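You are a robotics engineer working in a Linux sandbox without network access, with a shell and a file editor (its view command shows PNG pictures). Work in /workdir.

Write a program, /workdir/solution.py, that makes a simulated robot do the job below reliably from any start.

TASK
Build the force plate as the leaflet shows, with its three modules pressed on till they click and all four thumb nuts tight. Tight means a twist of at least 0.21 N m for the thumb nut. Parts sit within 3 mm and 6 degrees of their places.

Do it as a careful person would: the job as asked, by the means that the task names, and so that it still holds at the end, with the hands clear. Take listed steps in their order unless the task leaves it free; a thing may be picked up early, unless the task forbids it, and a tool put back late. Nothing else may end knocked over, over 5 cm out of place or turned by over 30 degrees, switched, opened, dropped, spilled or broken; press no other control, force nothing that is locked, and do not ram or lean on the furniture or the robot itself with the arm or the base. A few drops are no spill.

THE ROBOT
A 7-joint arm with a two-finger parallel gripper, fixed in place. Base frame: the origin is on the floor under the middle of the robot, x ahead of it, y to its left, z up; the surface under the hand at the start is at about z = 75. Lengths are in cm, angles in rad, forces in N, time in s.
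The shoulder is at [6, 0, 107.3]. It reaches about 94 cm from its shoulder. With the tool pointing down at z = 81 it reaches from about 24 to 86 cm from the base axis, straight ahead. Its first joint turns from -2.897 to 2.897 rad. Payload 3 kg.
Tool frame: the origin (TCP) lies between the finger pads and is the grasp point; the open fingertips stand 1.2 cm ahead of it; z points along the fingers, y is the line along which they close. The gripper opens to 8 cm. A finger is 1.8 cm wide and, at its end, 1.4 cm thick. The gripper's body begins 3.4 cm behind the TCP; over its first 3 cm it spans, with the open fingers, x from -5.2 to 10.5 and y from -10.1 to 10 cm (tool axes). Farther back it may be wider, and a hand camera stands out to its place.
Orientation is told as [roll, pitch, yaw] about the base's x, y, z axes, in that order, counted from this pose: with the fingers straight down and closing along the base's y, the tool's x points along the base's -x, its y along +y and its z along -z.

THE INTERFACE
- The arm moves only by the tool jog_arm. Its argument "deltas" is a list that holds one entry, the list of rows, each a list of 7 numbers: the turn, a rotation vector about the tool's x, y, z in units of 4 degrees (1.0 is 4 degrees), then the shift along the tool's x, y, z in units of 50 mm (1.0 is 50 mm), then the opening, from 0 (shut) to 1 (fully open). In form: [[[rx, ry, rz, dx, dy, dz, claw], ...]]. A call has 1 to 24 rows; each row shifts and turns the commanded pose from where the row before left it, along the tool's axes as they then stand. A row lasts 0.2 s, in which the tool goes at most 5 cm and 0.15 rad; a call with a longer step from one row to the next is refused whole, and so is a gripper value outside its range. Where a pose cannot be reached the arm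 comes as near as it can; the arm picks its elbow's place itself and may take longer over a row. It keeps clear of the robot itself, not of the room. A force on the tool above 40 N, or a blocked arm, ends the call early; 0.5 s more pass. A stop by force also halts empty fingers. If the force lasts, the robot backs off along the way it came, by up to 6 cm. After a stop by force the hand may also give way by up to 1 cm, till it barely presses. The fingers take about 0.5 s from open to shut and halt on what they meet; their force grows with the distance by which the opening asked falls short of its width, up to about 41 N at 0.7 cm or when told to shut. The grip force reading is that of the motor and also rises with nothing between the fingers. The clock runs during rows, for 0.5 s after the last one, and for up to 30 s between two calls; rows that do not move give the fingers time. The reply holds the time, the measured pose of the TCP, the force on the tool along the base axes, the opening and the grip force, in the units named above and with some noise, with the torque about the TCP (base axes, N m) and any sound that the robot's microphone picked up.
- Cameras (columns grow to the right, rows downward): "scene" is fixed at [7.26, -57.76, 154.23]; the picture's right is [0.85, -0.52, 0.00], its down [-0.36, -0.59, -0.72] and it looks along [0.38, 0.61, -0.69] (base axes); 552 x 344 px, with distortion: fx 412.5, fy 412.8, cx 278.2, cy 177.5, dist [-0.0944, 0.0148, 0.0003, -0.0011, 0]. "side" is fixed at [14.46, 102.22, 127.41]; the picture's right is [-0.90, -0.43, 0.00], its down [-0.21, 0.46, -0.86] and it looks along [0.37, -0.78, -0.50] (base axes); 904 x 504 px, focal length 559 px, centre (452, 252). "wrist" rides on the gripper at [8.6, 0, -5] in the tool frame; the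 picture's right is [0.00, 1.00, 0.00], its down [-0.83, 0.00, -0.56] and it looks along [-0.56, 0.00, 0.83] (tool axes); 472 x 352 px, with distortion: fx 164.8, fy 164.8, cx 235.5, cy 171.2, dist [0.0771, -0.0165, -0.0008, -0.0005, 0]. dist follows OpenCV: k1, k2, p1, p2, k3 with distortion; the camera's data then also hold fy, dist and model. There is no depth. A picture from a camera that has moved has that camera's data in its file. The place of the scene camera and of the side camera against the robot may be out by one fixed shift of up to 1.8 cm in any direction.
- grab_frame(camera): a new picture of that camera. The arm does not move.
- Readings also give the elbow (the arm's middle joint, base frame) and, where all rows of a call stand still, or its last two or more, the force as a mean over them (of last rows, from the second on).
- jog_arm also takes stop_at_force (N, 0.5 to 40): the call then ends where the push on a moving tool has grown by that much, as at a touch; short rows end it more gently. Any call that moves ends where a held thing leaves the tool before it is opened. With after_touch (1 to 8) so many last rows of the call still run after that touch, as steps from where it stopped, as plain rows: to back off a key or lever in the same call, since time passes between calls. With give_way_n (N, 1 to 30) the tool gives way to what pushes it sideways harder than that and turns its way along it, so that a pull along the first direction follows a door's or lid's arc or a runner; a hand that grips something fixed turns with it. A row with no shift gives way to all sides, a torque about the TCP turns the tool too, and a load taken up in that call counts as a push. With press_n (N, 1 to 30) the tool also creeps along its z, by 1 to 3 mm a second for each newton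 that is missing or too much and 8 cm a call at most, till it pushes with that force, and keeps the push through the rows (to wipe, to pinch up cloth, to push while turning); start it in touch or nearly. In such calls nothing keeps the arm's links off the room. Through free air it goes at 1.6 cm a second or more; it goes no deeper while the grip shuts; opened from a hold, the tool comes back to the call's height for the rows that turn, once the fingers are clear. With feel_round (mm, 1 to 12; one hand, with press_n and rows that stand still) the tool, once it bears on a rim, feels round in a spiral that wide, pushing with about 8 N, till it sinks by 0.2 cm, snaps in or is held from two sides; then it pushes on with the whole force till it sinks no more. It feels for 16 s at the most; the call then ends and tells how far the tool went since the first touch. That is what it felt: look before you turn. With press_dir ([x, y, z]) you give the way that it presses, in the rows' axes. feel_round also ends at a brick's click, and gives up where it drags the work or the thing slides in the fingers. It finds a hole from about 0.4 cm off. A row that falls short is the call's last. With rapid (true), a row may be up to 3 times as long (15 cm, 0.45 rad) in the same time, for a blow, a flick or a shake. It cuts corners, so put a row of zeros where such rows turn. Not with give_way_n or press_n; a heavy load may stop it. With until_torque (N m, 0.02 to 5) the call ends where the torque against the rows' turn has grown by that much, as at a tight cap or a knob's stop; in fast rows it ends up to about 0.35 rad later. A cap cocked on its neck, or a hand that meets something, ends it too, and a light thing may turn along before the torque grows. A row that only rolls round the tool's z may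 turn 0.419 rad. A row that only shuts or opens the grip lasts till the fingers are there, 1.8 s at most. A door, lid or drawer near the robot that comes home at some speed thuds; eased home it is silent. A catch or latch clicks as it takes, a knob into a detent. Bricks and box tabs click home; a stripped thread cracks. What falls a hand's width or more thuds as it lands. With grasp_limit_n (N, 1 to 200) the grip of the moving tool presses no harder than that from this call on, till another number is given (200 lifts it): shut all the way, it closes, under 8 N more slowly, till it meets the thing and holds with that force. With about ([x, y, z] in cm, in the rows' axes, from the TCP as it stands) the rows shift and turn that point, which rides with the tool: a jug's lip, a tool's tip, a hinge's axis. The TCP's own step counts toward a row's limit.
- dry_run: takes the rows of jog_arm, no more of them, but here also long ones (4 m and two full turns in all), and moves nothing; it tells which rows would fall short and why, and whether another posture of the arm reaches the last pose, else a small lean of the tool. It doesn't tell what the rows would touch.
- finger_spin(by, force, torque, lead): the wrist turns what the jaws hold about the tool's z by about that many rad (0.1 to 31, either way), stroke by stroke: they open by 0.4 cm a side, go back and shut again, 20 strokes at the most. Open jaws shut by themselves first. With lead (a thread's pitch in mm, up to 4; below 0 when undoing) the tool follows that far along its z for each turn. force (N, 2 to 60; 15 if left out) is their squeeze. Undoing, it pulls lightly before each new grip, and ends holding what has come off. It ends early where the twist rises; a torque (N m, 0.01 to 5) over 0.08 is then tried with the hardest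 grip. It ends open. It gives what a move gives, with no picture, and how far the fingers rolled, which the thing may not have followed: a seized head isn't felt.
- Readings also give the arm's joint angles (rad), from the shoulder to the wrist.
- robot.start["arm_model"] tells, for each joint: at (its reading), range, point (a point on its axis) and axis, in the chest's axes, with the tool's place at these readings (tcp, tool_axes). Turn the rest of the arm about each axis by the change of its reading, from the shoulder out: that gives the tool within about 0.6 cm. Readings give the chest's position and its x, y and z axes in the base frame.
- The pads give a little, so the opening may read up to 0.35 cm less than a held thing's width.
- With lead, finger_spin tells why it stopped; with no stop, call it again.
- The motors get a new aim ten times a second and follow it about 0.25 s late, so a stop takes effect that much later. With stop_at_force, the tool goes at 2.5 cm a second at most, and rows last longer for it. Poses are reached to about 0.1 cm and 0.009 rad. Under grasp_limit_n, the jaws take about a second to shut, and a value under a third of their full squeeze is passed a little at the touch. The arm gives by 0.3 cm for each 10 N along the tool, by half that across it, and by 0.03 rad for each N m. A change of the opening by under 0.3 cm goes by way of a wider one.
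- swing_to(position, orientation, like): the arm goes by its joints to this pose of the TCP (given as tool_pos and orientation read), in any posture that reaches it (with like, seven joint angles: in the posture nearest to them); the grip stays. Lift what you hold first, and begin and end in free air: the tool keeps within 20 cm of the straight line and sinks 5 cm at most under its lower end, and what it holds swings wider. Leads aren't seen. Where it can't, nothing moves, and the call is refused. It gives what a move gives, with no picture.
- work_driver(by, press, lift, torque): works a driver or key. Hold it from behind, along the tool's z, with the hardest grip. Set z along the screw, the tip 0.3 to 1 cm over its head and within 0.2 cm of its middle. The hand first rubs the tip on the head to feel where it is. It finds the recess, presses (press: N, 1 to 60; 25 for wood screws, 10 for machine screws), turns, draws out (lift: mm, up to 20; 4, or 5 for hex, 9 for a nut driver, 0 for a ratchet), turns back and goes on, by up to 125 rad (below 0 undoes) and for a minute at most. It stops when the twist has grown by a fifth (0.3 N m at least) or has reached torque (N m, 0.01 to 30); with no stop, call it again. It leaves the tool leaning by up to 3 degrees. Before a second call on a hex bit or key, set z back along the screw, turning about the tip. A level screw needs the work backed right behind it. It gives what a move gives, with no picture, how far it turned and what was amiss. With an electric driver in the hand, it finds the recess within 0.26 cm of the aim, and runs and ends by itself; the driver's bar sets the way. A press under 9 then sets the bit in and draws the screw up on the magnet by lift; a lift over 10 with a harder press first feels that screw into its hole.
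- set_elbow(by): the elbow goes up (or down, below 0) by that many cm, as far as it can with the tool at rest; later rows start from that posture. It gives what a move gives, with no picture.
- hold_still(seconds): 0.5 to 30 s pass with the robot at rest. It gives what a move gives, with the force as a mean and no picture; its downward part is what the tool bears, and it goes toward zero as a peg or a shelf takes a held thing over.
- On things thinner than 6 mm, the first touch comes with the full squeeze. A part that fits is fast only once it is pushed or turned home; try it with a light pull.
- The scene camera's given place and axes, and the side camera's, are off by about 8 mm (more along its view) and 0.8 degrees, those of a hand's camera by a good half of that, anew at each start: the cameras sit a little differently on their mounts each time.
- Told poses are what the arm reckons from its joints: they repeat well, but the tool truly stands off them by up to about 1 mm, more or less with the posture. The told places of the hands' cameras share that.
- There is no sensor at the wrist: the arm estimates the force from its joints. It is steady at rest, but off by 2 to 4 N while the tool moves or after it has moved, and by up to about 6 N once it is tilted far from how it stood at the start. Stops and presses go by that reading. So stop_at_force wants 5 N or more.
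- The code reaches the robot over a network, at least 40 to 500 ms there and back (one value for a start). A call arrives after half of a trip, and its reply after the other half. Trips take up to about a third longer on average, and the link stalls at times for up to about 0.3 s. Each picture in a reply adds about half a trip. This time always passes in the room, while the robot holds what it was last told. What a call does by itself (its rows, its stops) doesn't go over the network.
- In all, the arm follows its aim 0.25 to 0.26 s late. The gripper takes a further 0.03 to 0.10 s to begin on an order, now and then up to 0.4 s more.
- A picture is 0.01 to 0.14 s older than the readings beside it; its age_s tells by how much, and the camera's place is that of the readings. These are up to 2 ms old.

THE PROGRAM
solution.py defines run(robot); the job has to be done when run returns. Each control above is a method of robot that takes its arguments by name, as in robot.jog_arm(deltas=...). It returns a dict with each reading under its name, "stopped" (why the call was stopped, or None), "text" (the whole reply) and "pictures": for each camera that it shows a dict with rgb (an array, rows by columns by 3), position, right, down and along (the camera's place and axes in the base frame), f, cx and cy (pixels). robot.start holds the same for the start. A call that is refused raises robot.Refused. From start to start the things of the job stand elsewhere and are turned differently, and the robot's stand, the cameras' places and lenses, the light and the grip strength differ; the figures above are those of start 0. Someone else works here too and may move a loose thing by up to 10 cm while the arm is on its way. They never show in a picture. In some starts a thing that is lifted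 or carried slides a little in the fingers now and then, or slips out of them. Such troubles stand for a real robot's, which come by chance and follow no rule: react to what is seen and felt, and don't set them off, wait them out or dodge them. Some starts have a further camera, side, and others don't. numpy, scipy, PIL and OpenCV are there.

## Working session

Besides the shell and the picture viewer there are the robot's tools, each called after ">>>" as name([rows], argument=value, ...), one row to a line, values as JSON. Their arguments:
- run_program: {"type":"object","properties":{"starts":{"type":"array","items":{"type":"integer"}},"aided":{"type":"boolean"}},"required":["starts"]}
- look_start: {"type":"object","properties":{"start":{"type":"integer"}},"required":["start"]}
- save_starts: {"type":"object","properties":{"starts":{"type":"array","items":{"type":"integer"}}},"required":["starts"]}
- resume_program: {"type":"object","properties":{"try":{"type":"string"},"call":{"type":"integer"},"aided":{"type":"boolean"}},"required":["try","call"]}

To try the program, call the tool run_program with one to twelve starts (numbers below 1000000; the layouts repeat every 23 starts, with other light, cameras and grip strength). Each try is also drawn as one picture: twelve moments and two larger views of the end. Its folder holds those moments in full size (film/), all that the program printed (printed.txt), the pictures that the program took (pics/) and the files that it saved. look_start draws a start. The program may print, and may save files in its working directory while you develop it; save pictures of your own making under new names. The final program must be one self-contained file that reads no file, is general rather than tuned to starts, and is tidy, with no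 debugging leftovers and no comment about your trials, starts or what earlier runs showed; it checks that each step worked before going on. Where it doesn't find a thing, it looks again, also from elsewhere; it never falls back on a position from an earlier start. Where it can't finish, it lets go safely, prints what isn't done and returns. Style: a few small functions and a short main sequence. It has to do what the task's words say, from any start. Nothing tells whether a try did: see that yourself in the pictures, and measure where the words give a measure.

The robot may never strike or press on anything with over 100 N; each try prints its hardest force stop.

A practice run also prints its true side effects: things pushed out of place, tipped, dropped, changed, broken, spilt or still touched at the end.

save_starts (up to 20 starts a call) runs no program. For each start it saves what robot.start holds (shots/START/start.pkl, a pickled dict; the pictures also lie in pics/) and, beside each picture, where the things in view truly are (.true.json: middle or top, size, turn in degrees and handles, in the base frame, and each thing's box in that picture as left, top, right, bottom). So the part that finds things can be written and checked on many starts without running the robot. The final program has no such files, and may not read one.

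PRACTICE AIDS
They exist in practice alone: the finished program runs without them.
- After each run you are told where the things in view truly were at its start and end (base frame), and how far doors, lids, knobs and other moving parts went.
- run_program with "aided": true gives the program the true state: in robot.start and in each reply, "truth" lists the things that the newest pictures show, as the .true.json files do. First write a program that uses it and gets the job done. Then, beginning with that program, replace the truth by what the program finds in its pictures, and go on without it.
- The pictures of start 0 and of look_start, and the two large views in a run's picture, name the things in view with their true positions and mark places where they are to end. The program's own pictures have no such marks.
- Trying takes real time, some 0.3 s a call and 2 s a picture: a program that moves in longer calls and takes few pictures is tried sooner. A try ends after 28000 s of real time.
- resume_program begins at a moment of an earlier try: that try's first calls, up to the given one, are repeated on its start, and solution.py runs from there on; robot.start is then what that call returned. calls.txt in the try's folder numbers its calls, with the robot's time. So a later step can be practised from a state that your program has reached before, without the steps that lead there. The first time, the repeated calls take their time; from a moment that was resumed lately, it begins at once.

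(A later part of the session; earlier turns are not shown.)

>>> run_program(starts=[109,110,111,112,113,114,115,116,117,118,119,120])

```text
start 109: the program ran to its end; ended at 1365 s after 885 calls; force stops 0; side effects: none; picture: runs/034_start109/film.png
truly, at the start (base frame, cm): force plate base middle [47.3, 35.1, 77.6], turned -48.0 degrees; load ring middle [43.7, 13.2, 76.1], turned -19.0 degrees; load ring middle [62.0, -2.5, 76.1], turned 140.0 degrees; load ring middle [79.8, -6.9, 76.1], turned 173.0 degrees; load ring middle [91.6, 2.0, 76.1], turned -78.0 degrees; deck plate middle [15.3, 68.4, 77.7], turned -165.0 degrees; fence peg middle [67.6, 12.6, 76.8], turned -106.0 degrees; fence peg middle [62.9, 43.0, 76.8], turned 87.0 degrees; fence peg middle [55.6, 5.3, 76.8], turned 76.0 degrees; fence peg middle [46.0, 8.4, 76.8], turned -121.0 degrees; vibration sensor middle [68.2, 16.2, 75.9], turned -57.0 degrees; vibration sensor middle [78.0, 31.5, 77.1], turned 42.0 degrees; backing board middle [24.9, 49.3, 75.6], turned 35.0 degrees; pine test piece middle [29.9, 25.2, 77.2], turned 147.0 degrees; amplifier module middle [48.9, 3.5, 75.9], turned -159.0 degrees; battery module middle [61.0, 16.4, 76.5], turned -99.0 degrees
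truly, at the end (base frame, cm): force plate base middle [47.2, 35.1, 77.6], turned -48.0 degrees; load ring middle [44.9, 47.0, 77.3], turned 22.0 degrees; load ring middle [52.5, 25.8, 77.3], turned 151.0 degrees; load ring middle [38.6, 41.4, 77.3], turned -131.0 degrees; load ring middle [58.7, 31.4, 77.3], turned 159.0 degrees; deck plate middle [48.7, 36.4, 80.0], turned 132.0 degrees; fence peg middle [48.6, 41.0, 79.5], turned -48.0 degrees; fence peg middle [44.0, 37.0, 79.5], turned 130.0 degrees; fence peg middle [48.8, 31.6, 79.5], turned 147.0 degrees; fence peg middle [53.4, 35.6, 79.5], turned -94.0 degrees; vibration sensor middle [41.8, 44.2, 79.9], turned -19.0 degrees; vibration sensor middle [55.6, 28.5, 79.9], turned -117.0 degrees; backing board middle [48.7, 36.4, 79.6], turned 132.0 degrees; pine test piece middle [48.8, 36.3, 82.4], turned 131.0 degrees; amplifier module middle [48.7, 36.4, 77.1], turned 131.0 degrees; battery module middle [39.0, 33.4, 77.8], turned -49.0 degrees
deck plate: it stands proud of its seat; trying again
thumb nut: it is not seen where it was; trying again
The force plate is built.

start 110: the program ran to its end; ended at 1270 s after 762 calls; force stops 0; side effects: none; picture: runs/034_start110/film.png
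truly, at the start (base frame, cm): force plate base middle [40.4, 39.6, 77.6], turned -108.0 degrees; load ring middle [55.9, 16.4, 76.1], turned 88.0 degrees; load ring middle [90.2, 7.1, 76.1], turned -19.0 degrees; load ring middle [42.0, 10.8, 76.1], turned 99.0 degrees; load ring middle [80.1, 37.7, 76.1], turned -152.0 degrees; deck plate middle [13.9, 69.4, 77.8], turned 88.0 degrees; fence peg middle [65.6, 18.5, 76.8], turned -60.0 degrees; fence peg middle [58.9, 24.0, 76.8], turned -32.0 degrees; fence peg middle [72.4, 28.3, 76.8], turned 0.0 degrees; fence peg middle [55.1, 26.5, 76.8], turned -27.0 degrees; vibration sensor middle [81.4, 24.1, 77.1], turned 35.0 degrees; vibration sensor middle [71.2, -0.7, 77.1], turned -107.0 degrees; backing board middle [2.2, 62.4, 75.6], turned -119.0 degrees; pine test piece middle [11.6, 45.1, 77.2], turned -31.0 degrees; amplifier module middle [51.2, 10.1, 75.9], turned 120.0 degrees; battery module middle [58.4, 4.0, 76.5], turned -112.0 degrees
truly, at the end (base frame, cm): force plate base middle [40.2, 39.6, 77.6], turned -108.0 degrees; load ring middle [41.4, 50.2, 77.3], turned 105.0 degrees; load ring middle [42.9, 27.7, 77.3], turned 158.0 degrees; load ring middle [49.3, 47.7, 77.3], turned 112.0 degrees; load ring middle [34.9, 30.3, 77.3], turned -109.0 degrees; deck plate middle [42.0, 39.0, 80.0], turned 72.0 degrees; fence peg middle [38.1, 36.5, 79.5], turned -38.0 degrees; fence peg middle [40.1, 43.3, 79.5], turned -33.0 degrees; fence peg middle [46.0, 41.5, 79.5], turned 25.0 degrees; fence peg middle [43.8, 34.6, 79.5], turned -1.0 degrees; vibration sensor middle [38.8, 29.0, 79.9], turned 116.0 degrees; vibration sensor middle [45.2, 49.0, 79.9], turned -34.0 degrees; backing board middle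 [42.0, 39.0, 79.6], turned -108.0 degrees; pine test piece middle [42.0, 38.9, 82.4], turned -108.0 degrees; amplifier module middle [42.1, 39.0, 77.1], turned 72.0 degrees; battery module middle [34.4, 45.9, 77.7], turned -108.0 degrees
load ring: it is not seen where it was; trying again
thumb nut: it slipped out of the fingers; trying again
The force plate is built.

start 111: the program ran to its end; ended at 1342 s after 744 calls; force stops 0; side effects: none; picture: runs/034_start111/film.png
truly, at the start (base frame, cm): force plate base middle [45.9, 38.9, 77.6], turned -45.0 degrees; load ring middle [37.6, 18.0, 76.1], turned 0.0 degrees; load ring middle [54.0, 14.7, 76.1], turned 131.0 degrees; load ring middle [58.6, 23.1, 76.1], turned -9.0 degrees; load ring middle [66.9, -6.8, 76.1], turned 89.0 degrees; deck plate middle [26.6, 74.1, 78.0], turned 51.0 degrees; fence peg middle [53.8, 6.1, 76.8], turned -57.0 degrees; fence peg middle [81.9, 25.6, 76.8], turned 14.0 degrees; fence peg middle [79.3, 10.2, 76.8], turned 128.0 degrees; fence peg middle [79.3, 35.4, 76.8], turned 101.0 degrees; vibration sensor middle [72.2, 12.1, 77.1], turned -98.0 degrees; vibration sensor middle [72.9, -0.2, 77.1], turned 1.0 degrees; backing board middle [8.5, 61.6, 75.6], turned -103.0 degrees; pine test piece middle [22.1, 41.0, 77.2], turned 133.0 degrees; amplifier module middle [62.4, 2.9, 75.9], turned 94.0 degrees; battery module middle [68.5, 17.9, 76.5], turned 22.0 degrees
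truly, at the end (base frame, cm): force plate base middle [45.9, 38.8, 77.6], turned -45.0 degrees; load ring middle [51.7, 29.8, 77.3], turned 74.0 degrees; load ring middle [36.9, 44.7, 77.3], turned 176.0 degrees; load ring middle [42.7, 50.6, 77.3], turned 21.0 degrees; load ring middle [57.7, 35.9, 77.3], turned 119.0 degrees; deck plate middle [47.3, 40.1, 80.0], turned -45.0 degrees; fence peg middle [52.0, 39.8, 79.5], turned -11.0 degrees; fence peg middle [46.9, 44.9, 79.5], turned 30.0 degrees; fence peg middle [47.7, 35.4, 79.5], turned -157.0 degrees; fence peg middle [42.6, 40.5, 79.5], turned 102.0 degrees; vibration sensor middle [39.8, 47.5, 79.9], turned 14.0 degrees; vibration sensor middle [54.8, 32.8, 79.9], turned -43.0 degrees; backing board middle [47.2, 40.2, 79.6], turned -43.0 degrees; pine test piece middle [47.3, 40.1, 82.4], turned 136.0 degrees; amplifier module middle [47.3, 40.2, 77.1], turned 135.0 degrees; battery module middle [37.7, 36.5, 77.7], turned -45.0 degrees
The force plate is built.

start 112: the program ran to its end; ended at 1798 s after 970 calls; force stops 0; side effects: none; picture: runs/034_start112/film.png
truly, at the start (base frame, cm): force plate base middle [38.9, 46.0, 77.6], turned -45.0 degrees; load ring middle [56.3, 51.1, 76.1], turned -101.0 degrees; load ring middle [48.1, 60.4, 76.1], turned 38.0 degrees; load ring middle [79.8, 16.4, 76.1], turned 74.0 degrees; load ring middle [52.5, 14.0, 76.1], turned 8.0 degrees; deck plate middle [16.1, 70.4, 77.9], turned 48.0 degrees; fence peg middle [54.4, 34.2, 76.8], turned -100.0 degrees; fence peg middle [52.0, 22.7, 76.8], turned 102.0 degrees; fence peg middle [46.2, 17.5, 76.8], turned -73.0 degrees; fence peg middle [65.0, 2.1, 76.8], turned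 80.0 degrees; vibration sensor middle [70.8, 17.9, 77.1], turned 142.0 degrees; vibration sensor middle [65.8, 24.3, 77.1], turned 175.0 degrees; backing board middle [16.3, 67.5, 75.6], turned 114.0 degrees; pine test piece middle [27.4, 35.2, 77.2], turned -72.0 degrees; amplifier module middle [60.1, 20.0, 75.9], turned 75.0 degrees; battery module middle [41.8, 24.1, 76.5], turned -39.0 degrees
truly, at the end (base frame, cm): force plate base middle [38.9, 45.9, 77.6], turned -45.0 degrees; load ring middle [35.8, 57.7, 77.3], turned -71.0 degrees; load ring middle [44.7, 37.0, 77.3], turned 68.0 degrees; load ring middle [50.7, 42.8, 77.3], turned 105.0 degrees; load ring middle [29.9, 51.8, 77.3], turned 57.0 degrees; deck plate middle [40.4, 47.3, 80.0], turned -45.0 degrees; fence peg middle [35.7, 47.7, 79.5], turned -101.0 degrees; fence peg middle [40.1, 52.0, 79.5], turned -148.0 degrees; fence peg middle [40.7, 42.6, 79.5], turned -28.0 degrees; fence peg middle [45.1, 46.8, 79.5], turned 11.0 degrees; vibration sensor middle [47.8, 39.8, 79.9], turned -103.0 degrees; vibration sensor middle [33.0, 54.8, 79.9], turned -76.0 degrees; backing board middle [40.4, 47.3, 79.6], turned 135.0 degrees; pine test piece middle [40.4, 47.3, 82.4], turned -45.0 degrees; amplifier module middle [40.3, 47.3, 77.1], turned 135.0 degrees; battery module middle [30.8, 43.8, 77.8], turned -46.0 degrees
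load ring: it is not seen where it was; trying again
thumb nut: it slipped out of the fingers; trying again
thumb nut: it slipped out of the fingers; trying again
thumb nut: it slipped out of the fingers; trying again
solution.py:1660: UserWarning: Gimbal lock detected. Setting third angle to zero since it is not possible to uniquely determine all angles.
  try: f(*a, **k)
fence peg: it slipped out of the fingers; trying again
The force plate is built.

start 113: the program ran to its end; ended at 1356 s after 797 calls; force stops 1, the hardest at 40 N; side effects: none; picture: runs/034_start113/film.png
truly, at the start (base frame, cm): force plate base middle [34.4, 52.9, 77.6], turned -51.0 degrees; load ring middle [33.4, 29.9, 76.1], turned 82.0 degrees; load ring middle [39.7, 17.2, 76.1], turned -177.0 degrees; load ring middle [55.5, 34.0, 76.1], turned 3.0 degrees; load ring middle [55.9, 14.6, 76.1], turned -63.0 degrees; deck plate middle [11.9, 73.8, 77.5], turned 31.0 degrees; fence peg middle [61.1, 45.3, 76.8], turned -36.0 degrees; fence peg middle [77.2, 35.7, 76.8], turned 152.0 degrees; fence peg middle [81.2, 31.8, 76.8], turned 24.0 degrees; fence peg middle [47.3, 40.6, 76.8], turned 144.0 degrees; vibration sensor middle [60.6, 8.4, 77.1], turned -103.0 degrees; vibration sensor middle [50.3, 9.4, 77.1], turned 94.0 degrees; backing board middle [10.5, 64.2, 75.6], turned 165.0 degrees; pine test piece middle [25.5, 36.6, 77.2], turned 101.0 degrees; amplifier module middle [62.3, 25.2, 75.9], turned -33.0 degrees; battery module middle [47.4, 23.6, 76.5], turned 120.0 degrees
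truly, at the end (base frame, cm): force plate base middle [34.4, 52.9, 77.6], turned -51.0 degrees; load ring middle [26.1, 59.7, 77.3], turned 91.0 degrees; load ring middle [32.7, 65.0, 77.3], turned -139.0 degrees; load ring middle [39.3, 43.3, 77.3], turned 25.0 degrees; load ring middle [45.9, 48.7, 77.3], turned -24.0 degrees; deck plate middle [36.0, 54.2, 80.0], turned -51.0 degrees; fence peg middle [40.7, 53.2, 79.5], turned 20.0 degrees; fence peg middle [36.0, 49.5, 79.5], turned 160.0 degrees; fence peg middle [31.5, 55.1, 79.5], turned 17.0 degrees; fence peg middle [36.2, 58.9, 79.5], turned 153.0 degrees; vibration sensor middle [29.4, 62.3, 79.9], turned 10.0 degrees; vibration sensor middle [42.6, 46.0, 79.9], turned -153.0 degrees; backing board middle [36.0, 54.2, 79.6], turned 129.0 degrees; pine test piece middle [36.0, 54.1, 82.4], turned 129.0 degrees; amplifier module middle [36.0, 54.2, 77.1], turned -51.0 degrees; battery module middle [26.1, 51.6, 77.8], turned 129.0 degrees
thumb nut: it slipped out of the fingers; trying again
The force plate is built.

start 114: the program ran to its end; ended at 1205 s after 734 calls; force stops 0; side effects: none; picture: runs/034_start114/film.png
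truly, at the start (base frame, cm): force plate base middle [37.2, 44.4, 77.6], turned -42.0 degrees; load ring middle [63.4, 49.6, 76.1], turned -59.0 degrees; load ring middle [25.1, 33.3, 76.1], turned 74.0 degrees; load ring middle [75.1, 6.3, 76.1], turned -137.0 degrees; load ring middle [52.2, 8.2, 76.1], turned -116.0 degrees; deck plate middle [21.2, 69.2, 77.1], turned 44.0 degrees; fence peg middle [46.5, 27.8, 76.8], turned 30.0 degrees; fence peg middle [68.9, 42.4, 76.8], turned -147.0 degrees; fence peg middle [45.3, 57.9, 76.8], turned -155.0 degrees; fence peg middle [71.5, 16.8, 76.8], turned 116.0 degrees; vibration sensor middle [70.6, 9.4, 77.1], turned -114.0 degrees; vibration sensor middle [73.6, 12.9, 77.1], turned 76.0 degrees; backing board middle [0.8, 76.8, 75.6], turned -41.0 degrees; pine test piece middle [9.5, 52.2, 77.2], turned 118.0 degrees; amplifier module middle [20.1, 53.5, 75.9], turned -35.0 degrees; battery module middle [67.9, 4.9, 76.5], turned 166.0 degrees
truly, at the end (base frame, cm): force plate base middle [37.1, 44.4, 77.6], turned -42.0 degrees; load ring middle [49.1, 42.0, 77.3], turned -42.0 degrees; load ring middle [27.8, 49.8, 77.3], turned 78.0 degrees; load ring middle [43.5, 35.8, 77.3], turned -29.0 degrees; load ring middle [33.4, 56.0, 77.3], turned -66.0 degrees; deck plate middle [38.5, 46.0, 80.0], turned -42.0 degrees; fence peg middle [43.2, 45.9, 79.5], turned 48.0 degrees; fence peg middle [39.2, 41.3, 79.5], turned -98.0 degrees; fence peg middle [37.9, 50.6, 79.5], turned -150.0 degrees; fence peg middle [33.8, 46.0, 79.5], turned 164.0 degrees; vibration sensor middle [46.3, 38.9, 79.9], turned -157.0 degrees; vibration sensor middle [30.6, 52.9, 79.9], turned -163.0 degrees; backing board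 middle [38.5, 46.0, 79.6], turned -41.0 degrees; pine test piece middle [38.5, 45.9, 82.4], turned 139.0 degrees; amplifier module middle [38.5, 45.9, 77.1], turned -42.0 degrees; battery module middle [29.1, 41.8, 77.8], turned 138.0 degrees
The force plate is built.

start 115: the program ran to its end; ended at 1233 s after 692 calls; force stops 0; side effects: none; picture: runs/034_start115/film.png
truly, at the start (base frame, cm): force plate base middle [55.0, 15.0, 77.6], turned -90.0 degrees; load ring middle [38.4, 26.0, 76.1], turned 18.0 degrees; load ring middle [80.0, -16.0, 76.1], turned -154.0 degrees; load ring middle [52.9, -25.6, 76.1], turned 19.0 degrees; load ring middle [46.0, -3.2, 76.1], turned 159.0 degrees; deck plate middle [62.2, 59.4, 77.6], turned -171.0 degrees; fence peg middle [69.3, -32.6, 76.8], turned -155.0 degrees; fence peg middle [57.4, -15.1, 76.8], turned -173.0 degrees; fence peg middle [68.7, 26.2, 76.8], turned 63.0 degrees; fence peg middle [70.1, 2.8, 76.8], turned 33.0 degrees; vibration sensor middle [73.3, -19.3, 77.1], turned -149.0 degrees; vibration sensor middle [77.9, -25.0, 77.1], turned -26.0 degrees; backing board middle [42.0, 60.8, 75.6], turned -57.0 degrees; pine test piece middle [47.5, 39.2, 77.2], turned -48.0 degrees; amplifier module middle [37.6, -1.6, 75.9], turned 19.0 degrees; battery module middle [37.7, 6.6, 76.5], turned 21.0 degrees
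truly, at the end (base frame, cm): force plate base middle [54.9, 15.0, 77.6], turned -90.0 degrees; load ring middle [52.7, 25.5, 77.3], turned 2.0 degrees; load ring middle [61.1, 4.6, 77.3], turned -109.0 degrees; load ring middle [52.7, 4.5, 77.3], turned 48.0 degrees; load ring middle [61.2, 25.5, 77.3], turned -171.0 degrees; deck plate middle [57.0, 15.1, 80.0], turned 90.0 degrees; fence peg middle [54.0, 11.5, 79.5], turned -66.0 degrees; fence peg middle [54.0, 18.7, 79.5], turned -143.0 degrees; fence peg middle [60.1, 11.5, 79.5], turned 66.0 degrees; fence peg middle [60.1, 18.7, 79.5], turned 78.0 degrees; vibration sensor middle [57.0, 4.6, 79.9], turned -45.0 degrees; vibration sensor middle [57.0, 25.6, 79.9], turned 81.0 degrees; backing board middle [57.1, 15.1, 79.6], turned -90.0 degrees; pine test piece middle [57.0, 15.0, 82.4], turned -90.0 degrees; amplifier module middle [56.9, 15.0, 77.1], turned 90.0 degrees; battery module middle [47.5, 19.2, 77.7], turned -90.0 degrees
thumb nut: it is not seen where it was; trying again
The force plate is built.

start 116: the program ran to its end; ended at 1303 s after 737 calls; force stops 0; side effects: none; picture: runs/034_start116/film.png
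truly, at the start (base frame, cm): force plate base middle [42.1, 46.2, 77.6], turned -46.0 degrees; load ring middle [64.8, 3.3, 76.1], turned 105.0 degrees; load ring middle [60.3, 12.4, 76.1], turned -44.0 degrees; load ring middle [45.7, 14.3, 76.1], turned 130.0 degrees; load ring middle [65.1, 21.6, 76.1], turned -12.0 degrees; deck plate middle [19.2, 74.3, 78.2], turned -175.0 degrees; fence peg middle [57.9, 50.8, 76.8], turned -136.0 degrees; fence peg middle [83.8, 27.6, 76.8], turned 111.0 degrees; fence peg middle [76.3, 36.7, 76.8], turned -76.0 degrees; fence peg middle [88.5, 16.6, 76.8], turned -151.0 degrees; vibration sensor middle [68.0, 9.2, 77.1], turned -141.0 degrees; vibration sensor middle [61.5, 40.7, 77.1], turned 16.0 degrees; backing board middle [10.8, 53.4, 75.6], turned 162.0 degrees; pine test piece middle [28.5, 37.6, 77.2], turned 149.0 degrees; amplifier module middle [56.6, 23.6, 75.9], turned -176.0 degrees; battery module middle [42.0, 20.4, 76.5], turned -72.0 degrees
truly, at the end (base frame, cm): force plate base middle [42.1, 46.2, 77.6], turned -45.0 degrees; load ring middle [53.8, 43.0, 77.3], turned 149.0 degrees; load ring middle [47.9, 37.2, 77.3], turned -15.0 degrees; load ring middle [39.1, 58.0, 77.3], turned 96.0 degrees; load ring middle [33.1, 52.2, 77.3], turned 30.0 degrees; deck plate middle [43.5, 47.6, 80.0], turned 135.0 degrees; fence peg middle [48.2, 47.2, 79.5], turned -106.0 degrees; fence peg middle [43.8, 43.0, 79.5], turned 142.0 degrees; fence peg middle [43.1, 52.3, 79.5], turned -75.0 degrees; fence peg middle [38.8, 48.0, 79.5], turned -121.0 degrees; vibration sensor middle [36.1, 55.1, 79.9], turned -8.0 degrees; vibration sensor middle [51.0, 40.2, 79.9], turned -89.0 degrees; backing board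 middle [43.5, 47.7, 79.6], turned 135.0 degrees; pine test piece middle [43.5, 47.7, 82.4], turned 135.0 degrees; amplifier module middle [43.5, 47.6, 77.1], turned -46.0 degrees; battery module middle [33.8, 44.0, 77.7], turned -46.0 degrees
thumb nut: it is not seen where it was; trying again
The force plate is built.

start 117: the program ran to its end; ended at 1297 s after 776 calls; force stops 1, the hardest at 40 N; side effects: none; picture: runs/034_start117/film.png
truly, at the start (base frame, cm): force plate base middle [37.3, 39.5, 77.6], turned 137.0 degrees; load ring middle [79.6, 27.7, 76.1], turned -172.0 degrees; load ring middle [63.6, 37.5, 76.1], turned -127.0 degrees; load ring middle [83.4, 35.5, 76.1], turned -152.0 degrees; load ring middle [62.7, -10.4, 76.1], turned -63.0 degrees; deck plate middle [20.1, 76.7, 77.6], turned 164.0 degrees; fence peg middle [70.9, 6.2, 76.8], turned -54.0 degrees; fence peg middle [48.5, 24.6, 76.8], turned -2.0 degrees; fence peg middle [48.4, 18.8, 76.8], turned -173.0 degrees; fence peg middle [45.6, 22.0, 76.8], turned 12.0 degrees; vibration sensor middle [54.7, 25.8, 77.1], turned 24.0 degrees; vibration sensor middle [60.6, 12.5, 77.1], turned 5.0 degrees; backing board middle [5.8, 72.4, 75.6], turned 39.0 degrees; pine test piece middle [12.7, 47.5, 77.2], turned -7.0 degrees; amplifier module middle [57.7, 43.6, 75.9], turned -11.0 degrees; battery module middle [61.4, 5.2, 76.5], turned 71.0 degrees
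truly, at the end (base frame, cm): force plate base middle [37.2, 39.5, 77.6], turned 137.0 degrees; load ring middle [40.6, 27.8, 77.3], turned -81.0 degrees; load ring middle [25.4, 42.1, 77.3], turned -60.0 degrees; load ring middle [31.1, 48.3, 77.3], turned 14.0 degrees; load ring middle [46.4, 33.9, 77.3], turned -1.0 degrees; deck plate middle [35.9, 38.0, 80.0], turned 137.0 degrees; fence peg middle [31.2, 38.3, 79.5], turned 7.0 degrees; fence peg middle [40.6, 37.7, 79.5], turned -2.0 degrees; fence peg middle [36.4, 33.3, 79.5], turned -129.0 degrees; fence peg middle [35.4, 42.7, 79.5], turned 44.0 degrees; vibration sensor middle [28.2, 45.2, 79.9], turned 138.0 degrees; vibration sensor middle [43.6, 30.8, 79.9], turned -54.0 degrees; backing board middle [35.8, 38.1, 79.6], turned -43.0 degrees; pine test piece middle [35.9, 38.0, 82.4], turned -44.0 degrees; amplifier module middle [35.9, 38.0, 77.1], turned -44.0 degrees; battery module middle [45.3, 41.9, 77.8], turned 137.0 degrees
load ring: it slipped out of the fingers; trying again
battery module: it slipped out of the fingers; trying again
The force plate is built.

start 118: the program ran to its end; ended at 1644 s after 990 calls; force stops 0; side effects: none; picture: runs/034_start118/film.png
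truly, at the start (base frame, cm): force plate base middle [48.6, 43.7, 77.6], turned -38.0 degrees; load ring middle [40.9, 25.3, 76.1], turned 77.0 degrees; load ring middle [46.4, 19.8, 76.1], turned -138.0 degrees; load ring middle [85.8, 34.8, 76.1], turned -107.0 degrees; load ring middle [72.3, 7.4, 76.1], turned 154.0 degrees; deck plate middle [23.9, 71.9, 78.0], turned -111.0 degrees; fence peg middle [67.5, 22.2, 76.8], turned -131.0 degrees; fence peg middle [31.8, 27.2, 76.8], turned 57.0 degrees; fence peg middle [65.0, 47.1, 76.8], turned 143.0 degrees; fence peg middle [71.3, 15.1, 76.8], turned 155.0 degrees; vibration sensor middle [56.8, 4.7, 77.1], turned -136.0 degrees; vibration sensor middle [62.7, 30.9, 77.1], turned 97.0 degrees; backing board middle [21.8, 52.5, 75.6], turned 143.0 degrees; pine test piece middle [9.9, 48.7, 77.2], turned -30.0 degrees; amplifier module middle [61.4, 23.8, 75.9], turned -72.0 degrees; battery module middle [78.1, 0.3, 76.5], turned 25.0 degrees
truly, at the end (base frame, cm): force plate base middle [48.5, 43.7, 77.6], turned -38.0 degrees; load ring middle [38.9, 48.4, 77.3], turned 99.0 degrees; load ring middle [55.6, 35.6, 77.3], turned -131.0 degrees; load ring middle [60.7, 42.2, 77.3], turned -173.0 degrees; load ring middle [44.0, 55.0, 77.3], turned -157.0 degrees; deck plate middle [49.7, 45.2, 80.0], turned -38.0 degrees; fence peg middle [45.1, 45.0, 79.5], turned -94.0 degrees; fence peg middle [48.8, 49.9, 79.5], turned 173.0 degrees; fence peg middle [50.7, 40.6, 79.5], turned 132.0 degrees; fence peg middle [54.5, 45.5, 79.5], turned 172.0 degrees; vibration sensor middle [41.4, 51.6, 79.9], turned 3.0 degrees; vibration sensor middle [58.1, 38.8, 79.9], turned 58.0 degrees; backing board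 middle [49.9, 45.3, 79.6], turned 142.0 degrees; pine test piece middle [49.8, 45.3, 82.4], turned -38.0 degrees; amplifier module middle [49.8, 45.3, 77.1], turned -37.0 degrees; battery module middle [40.7, 40.4, 77.8], turned -38.0 degrees
deck plate: it slipped out of the fingers; trying again
thumb nut: it is not seen where it was; trying again
fence peg: its place is out of reach; trying again
fence peg: it slipped out of the fingers; trying again
fence peg: it is not seen in its place; trying again
solution.py:1660: UserWarning: Gimbal lock detected. Setting third angle to zero since it is not possible to uniquely determine all angles.
  try: f(*a, **k)
The force plate is built.

start 119: the program ran to its end; ended at 1166 s after 684 calls; force stops 0; side effects: none; picture: runs/034_start119/film.png
truly, at the start (base frame, cm): force plate base middle [33.6, 51.7, 77.6], turned -45.0 degrees; load ring middle [18.2, 47.1, 76.1], turned -9.0 degrees; load ring middle [25.0, 36.2, 76.1], turned 64.0 degrees; load ring middle [58.2, 15.0, 76.1], turned 104.0 degrees; load ring middle [54.1, 8.2, 76.1], turned -66.0 degrees; deck plate middle [-5.2, 76.1, 76.6], turned 53.0 degrees; fence peg middle [31.9, 25.8, 76.8], turned 106.0 degrees; fence peg middle [62.5, 45.5, 76.8], turned -45.0 degrees; fence peg middle [51.5, 55.0, 76.8], turned -157.0 degrees; fence peg middle [65.7, 25.0, 76.8], turned -46.0 degrees; vibration sensor middle [39.5, 18.9, 77.1], turned -63.0 degrees; vibration sensor middle [56.8, 35.3, 75.9], turned 126.0 degrees; backing board middle [2.7, 62.2, 75.6], turned -145.0 degrees; pine test piece middle [14.4, 60.2, 77.2], turned 53.0 degrees; amplifier module middle [52.8, 25.2, 75.9], turned -18.0 degrees; battery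 module middle [69.8, 45.1, 76.5], turned -81.0 degrees
truly, at the end (base frame, cm): force plate base middle [33.5, 51.7, 77.6], turned -45.0 degrees; load ring middle [30.4, 63.5, 77.3], turned 21.0 degrees; load ring middle [24.5, 57.5, 77.3], turned 79.0 degrees; load ring middle [39.3, 42.7, 77.3], turned 135.0 degrees; load ring middle [45.2, 48.7, 77.3], turned -35.0 degrees; deck plate middle [34.9, 53.1, 80.0], turned -45.0 degrees; fence peg middle [39.6, 52.8, 79.5], turned 117.0 degrees; fence peg middle [34.5, 57.8, 79.5], turned 0.0 degrees; fence peg middle [35.3, 48.4, 79.5], turned -111.0 degrees; fence peg middle [30.3, 53.5, 79.5], turned -14.0 degrees; vibration sensor middle [27.5, 60.5, 79.9], turned 42.0 degrees; vibration sensor middle [42.4, 45.7, 79.9], turned -160.0 degrees; backing board middle [35.0, 53.0, 79.6], turned 135.0 degrees; pine test piece middle [35.0, 53.0, 82.4], turned 135.0 degrees; amplifier module middle [34.9, 53.1, 77.1], turned -45.0 degrees; battery module middle [25.3, 49.4, 77.7], turned -44.0 degrees
The force plate is built.

start 120: the program ran to its end; ended at 1097 s after 687 calls; force stops 0; side effects: none; picture: runs/034_start120/film.png
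truly, at the start (base frame, cm): force plate base middle [50.2, 49.6, 77.6], turned -45.0 degrees; load ring middle [40.3, 29.5, 76.1], turned -24.0 degrees; load ring middle [91.4, 13.1, 76.1], turned 141.0 degrees; load ring middle [74.6, 18.5, 76.1], turned 88.0 degrees; load ring middle [71.3, 4.9, 76.1], turned -141.0 degrees; deck plate middle [13.1, 76.5, 76.6], turned 103.0 degrees; fence peg middle [73.2, 49.3, 76.8], turned 159.0 degrees; fence peg middle [69.6, 55.2, 76.8], turned 82.0 degrees; fence peg middle [64.9, 21.2, 76.8], turned 23.0 degrees; fence peg middle [63.3, 10.6, 76.8], turned 48.0 degrees; vibration sensor middle [65.6, 53.7, 77.1], turned 13.0 degrees; vibration sensor middle [53.5, 18.6, 77.1], turned 170.0 degrees; backing board middle [28.7, 59.9, 75.6], turned 50.0 degrees; pine test piece middle [54.2, 66.6, 77.2], turned -46.0 degrees; amplifier module middle [39.2, 38.8, 75.9], turned 176.0 degrees; battery module middle [73.3, 10.8, 76.5], turned 117.0 degrees
truly, at the end (base frame, cm): force plate base middle [50.2, 49.6, 77.6], turned -45.0 degrees; load ring middle [47.2, 61.4, 77.3], turned -39.0 degrees; load ring middle [56.2, 40.6, 77.3], turned -39.0 degrees; load ring middle [41.3, 55.4, 77.3], turned 134.0 degrees; load ring middle [62.0, 46.5, 77.3], turned -97.0 degrees; deck plate middle [51.7, 50.9, 80.0], turned -45.0 degrees; fence peg middle [56.4, 50.5, 79.5], turned 91.0 degrees; fence peg middle [51.3, 55.7, 79.5], turned 82.0 degrees; fence peg middle [52.1, 46.2, 79.5], turned 66.0 degrees; fence peg middle [46.9, 51.3, 79.5], turned 82.0 degrees; vibration sensor middle [59.1, 43.5, 79.9], turned 178.0 degrees; vibration sensor middle [44.2, 58.3, 79.9], turned -81.0 degrees; backing board middle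 [51.8, 50.9, 79.6], turned 134.0 degrees; pine test piece middle [51.7, 50.9, 82.4], turned -44.0 degrees; amplifier module middle [51.7, 51.0, 77.1], turned 135.0 degrees; battery module middle [42.1, 47.4, 77.8], turned 135.0 degrees
The force plate is built.
```

```bash
cd /workdir; for s in 113 117; do grep -n -B4 -A2 "passed its limit" runs/034_start$s/out.txt | cut -c1-230; echo; done; ls runs/034_start113 runs/034_start113/film; cd dev; cat t43.py; python t43.py 034 2>&1 | cut -c1-200 | head -60
```

```text
297- #202 5  296.2 [69.96, 17.07, 81.52] [0.0, -0.002, 1.033] F [2.1, 0.6, -1.5] T [-0.15, 0.22, -0.11] g 2.86 28.4 q [-0.4, 1.7, 0.4, 0.7, -1.0]   (3.7s)
298-PUT_IN 6 thumb nut t 296.2 real 505 call 202
299- #203 dry  (0.5s)
300- #204 24  302.0 [54.18, 43.22, 82.36] [-0.005, 0.0, 2.491] F [1.2, 1.4, -0.9] T [-0.25, 0.04, -0.12] g 2.86 28.3 q [-0.1, 1.8, 0.1, 0.7, -1.8]   (8.0s)
301: #205 24  307.2 [31.68, 57.96, 84.7] [0.019, 0.016, -2.421] F [0.2, 3.9, 6.4] T [-0.16, 0.27, 0.06] g 1.46 29.2 q [0.2, 1.9, -0.2, 0.7, -2.6] stopped in row 24: the force on the tool passed its limit at 40 N (the readings are 
302-PRINT thumb nut: it slipped out of the fingers; trying again
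303-PUT_BACK 6  t 307.2 real 525 call 205

694- #514 1  885.5 [25.43, 42.05, 80.84] [0.0, 0.0, 2.225] F [1.5, 0.5, -0.3] T [-0.24, 0.17, 0.07] g 2.85 24.0 q [-0.8, 2.5, 0.8, 0.5, -1.7]   (2.7s)
695- #515 10 {'until_torque': 0.26} 886.5 [25.43, 42.04, 80.86] [0.003, 0.0, 2.187] F [2.5, 0.1, -1.7] T [-0.13, 0.27, 0.24] g 2.88 23.9 q [-0.8, 2.5, 0.8, 0.5, -1.6] stopped in row 2: the torque grew by the amount asked  (3.2s)
696- #516 1  887.5 [25.43, 42.05, 80.86] [0.003, -0.002, 2.187] F [2.7, 0.3, -1.7] T [-0.13, 0.33, -0.02] g 3.77 0.0 q [-0.8, 2.5, 0.8, 0.5, -1.6]   (2.1s)
697- #517 1  888.4 [25.42, 42.11, 80.91] [0.003, 0.0, 2.187] F [2.5, 0.5, -1.8] T [-0.16, 0.26, 0.02] g 3.77 0.0 q [-0.8, 2.4, 0.8, 0.5, -1.6]   (0.8s)
698: #518 1  889.2 [25.37, 42.07, 80.93] [-0.002, 0.002, 2.189] F [3.3, 0.4, -2.3] T [-0.18, 0.6, 0.17] g 2.88 23.7 q [-0.8, 2.5, 0.8, 0.5, -1.6] stopped in row 1: the force on the tool passed its limit at 40 N (the readings are f
699- #519 10 {'until_torque': 0.26} 890.6 [25.38, 42.05, 80.9] [0.0, 0.002, 1.625] F [0.9, 0.8, -0.4] T [-0.09, 0.12, 0.21] g 2.9 21.9 q [-0.9, 2.4, 0.9, 0.5, -1.1] stopped in row 3: the torque grew by the amount asked  (3.7s)
700- #520 1  891.7 [25.38, 42.05, 80.9] [0.0, 0.002, 1.626] F [0.7, 0.2, -0.5] T [-0.09, 0.15, 0.08] g 3.8 0.2 q [-0.9, 2.4, 0.9, 0.5, -1.1]   (2.0s)

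runs/034_start113:
calls.txt
film
film.png
log.pkl
out.txt
pics
printed.txt
solution.py

runs/034_start113/film:
00_0s.png
01_53s.png
02_94s.png
03_149s.png
04_211s.png
05_329s.png
06_455s.png
07_672s.png
08_788s.png
09_974s.png
10_1138s.png
11_1356s.png
from lg import *
for run in sum((runs(a) for a in sys.argv[1:]),[]):
    txt=open(f'../runs/{run}/out.txt').read();o=[];g=0
    for part in txt.split('\nTIGHTEN')[1:]:
        part=re.split(r'\n(?:PROUD|PRINT)',part)[0];ls=[l for l in part.split('\n') if 'until_torque' in l]
        if not ls: continue
        T=[eval(re.search(r' T (\[[^]]*\])',l)[1])[2] for l in ls];g=float(re.search(r' g \S+ (\S+)',ls[-1])[1])
        o.append('%d:'%len(ls)+','.join('%.2f%s'%(t,'' if 'stopped' in l else 'n') for t,l in list(zip(T,ls))[-3:]))
    print(run,g,*o)
034_start109 38.8 10:0.03,-0.05,0.16 10:0.01,-0.13,-0.12 10:-0.26,-0.22,0.11 10:0.01,0.03,0.11
034_start110 30.2 10:-0.33,0.14,-0.08 17:0.01,-0.08,-0.03 10:-0.12,0.09,0.06 10:-0.07,0.20,0.15
034_start111 21.2 11:0.22,0.30,-0.07 11:0.12,0.19,0.42 10:0.18,0.09,0.25 17:0.27,0.36,0.35
034_start112 22.0 10:0.05,-0.09,0.25 12:-0.05,0.02,-0.03 10:0.20,0.05,0.13 13:0.12,0.16,0.10
034_start113 28.9 10:-0.10,0.02,0.20 14:0.01,0.23,0.10 10:-0.02,0.16,0.14 15:0.10,-0.05,-0.05
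034_start114 28.2 13:-0.03,0.11,0.01 13:-0.11,0.02,-0.01 10:0.07,0.23,0.10 10:-0.03,0.10,0.00
034_start115 39.4 10:-0.30,-0.07,-0.34 10:-0.23,-0.17,-0.06 10:-0.11,0.15,0.10 10:-0.29,-0.01,-0.19
034_start116 23.0 10:-0.08,-0.02,-0.01 10:0.03,0.14,0.00 10:-0.26,0.04,0.11 15:0.20,0.10,0.06
034_start117 21.9 10:-0.03,0.04,0.24 10:0.01,0.05,0.04 10:-0.11,0.01,0.13 10:-0.02,0.24,0.21
034_start118 25.1 11:0.12,-0.07,0.25 11:0.14,0.06,0.06 12:0.13,0.24,0.38 14:0.49,0.10,0.28
034_start119 31.3 10:0.12,-0.06,-0.09 10:-0.24,-0.13,-0.40 10:-0.09,-0.01,-0.17 10:0.15,-0.30,-0.09
034_start120 42.2 10:-0.21,-0.17,-0.06 10:-0.11,-0.20,-0.24 10:-0.39,-0.18,-0.05 10:-0.25,-0.18,-0.03
```

View /workdir/runs/034_start113/film.png

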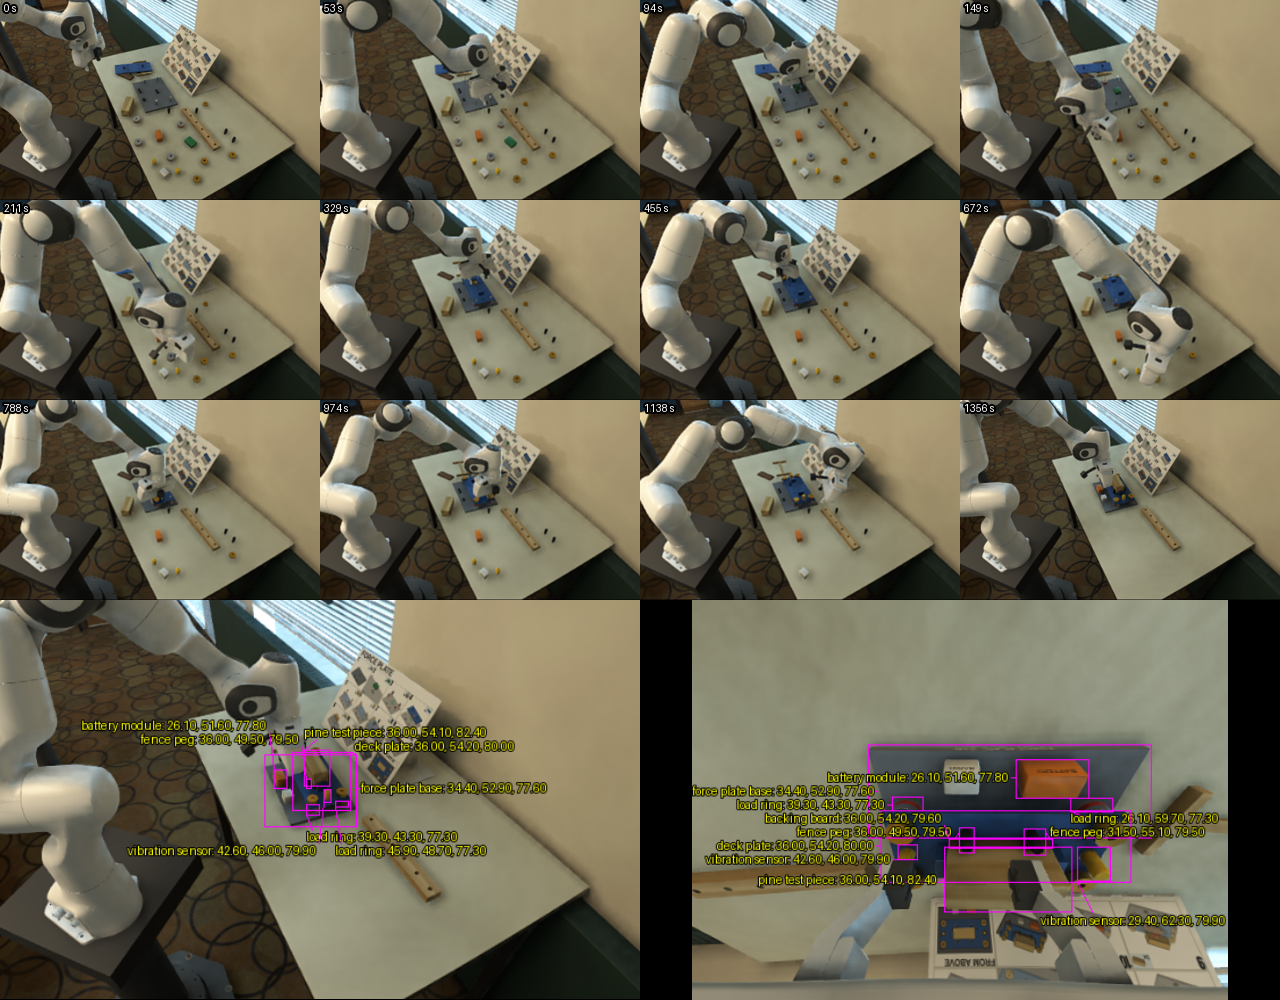

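```bash
cd /workdir; ls runs | head -30 | tr '\n' ' '; ls runs/001*/ runs/001*/pics runs/002*/pics | head -60; ls *.png /tmp/*.png dev/*.png 2>/dev/null | head -30
```

```text
003_start0 004_start0 004_start23 004_start46 005_start0 006_start0 007_start0 008_start0 009_start0 010_start0 011_start1 011_start12 011_start16 011_start17 011_start18 011_start2 011_start3 011_start4 011_start5 011_start6 011_start7 011_start8 012_start6 013_start24 013_start25 013_start26 013_start27 013_start28 013_start30 013_start32 /tmp/b.pngls: cannot access 'runs/001*/': No such file or directory
ls: cannot access 'runs/001*/pics': No such file or directory
ls: cannot access 'runs/002*/pics': No such file or directory
```

```bash
cd /workdir; ls runs/003_start0/pics/*.png | tr '\n' ' '; cat runs/003_start0/solution.py | tail -40; ls
```

```text
runs/003_start0/pics/000_scene.png runs/003_start0/pics/000_side.png runs/003_start0/pics/000_wrist.png runs/003_start0/pics/002_wrist.png runs/003_start0/pics/004_wrist.png runs/003_start0/pics/007_wrist.png runs/003_start0/pics/009_wrist.png runs/003_start0/pics/011_wrist.png runs/003_start0/pics/015_wrist.png runs/003_start0/pics/017_wrist.png runs/003_start0/pics/020_wrist.png         for i in range(0,len(rows),24):
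            L=s.jog(rows[i:i+24],**kw)
            if L['stopped']: break
        return L
    def grip(s,claw,n=1,**kw):
        s.claw=claw
        return s.jog([[0,0,0,0,0,0,claw]]*n,**kw)
    def pic(s,cam='wrist'):
        t=time.time()
        L=s.r.grab_frame(camera=cam)
        print('pic real %.1f'%(time.time()-t))
        return L
def run(robot):
    a=Arm(robot)
    print([m for m in dir(robot) if not m.startswith('_')])
    print(robot.start.get('truth'))
    n=np.array([-0.87,0.04,0.5]); up=np.array([0.5,0,0.87])
    R=rpy(0,-0.25,0)
    first=True
    for c,d in [((0,0),22),((10,6),13),((-10,6),13),((-10,-4),13),((10,-4),13)]:
        P=np.array([86.5,12.5+c[0],90.5])+up*c[1]
        cam=P+n*d*1.35+up*0
        tcp=cam-R@np.array([8.6,0,-5])
        L=a.go(tcp,R)
        if first:
            print({k:v for k,v in L.items() if k not in('pictures','truth')}); print(type(L['pictures']),list(L['pictures']))
        L=a.pic()
        if first:
            print({k:v for k,v in L.items() if k not in('pictures','truth')}); print(list(L['pictures']))
        first=False
    a.go([50,-18,92],rpy(0,0,0))
    a.go([48,-18,84],rpy(0,0,0))
    L=a.pic()
    for t in L['truth']: print(t)
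    a.go([57,15,88],rpy(0,0,0))
    L=a.pic()
    for t in L['truth']: print(t)
    a.go([64,59,88],rpy(0,0,0))
    L=a.pic()
    for t in L['truth']: print(t)
dev
log.pkl
out.txt
pics
runs
shots
solution.py
src
start0
```

```bash
cd /workdir; python -c "
import cv2,numpy as np
ims=[cv2.imread(f'runs/003_start0/pics/{n}_wrist.png')[::-1,::-1] for n in ('004','007','009','011')]
ims=[cv2.resize(i[20:300,60:420],None,fx=2.2,fy=2.2,interpolation=cv2.INTER_CUBIC) for i in ims]
cv2.imwrite('/tmp/a.png',np.vstack([np.hstack(ims[:2]),np.hstack(ims[2:])]))"
```

```text
(no output)
```

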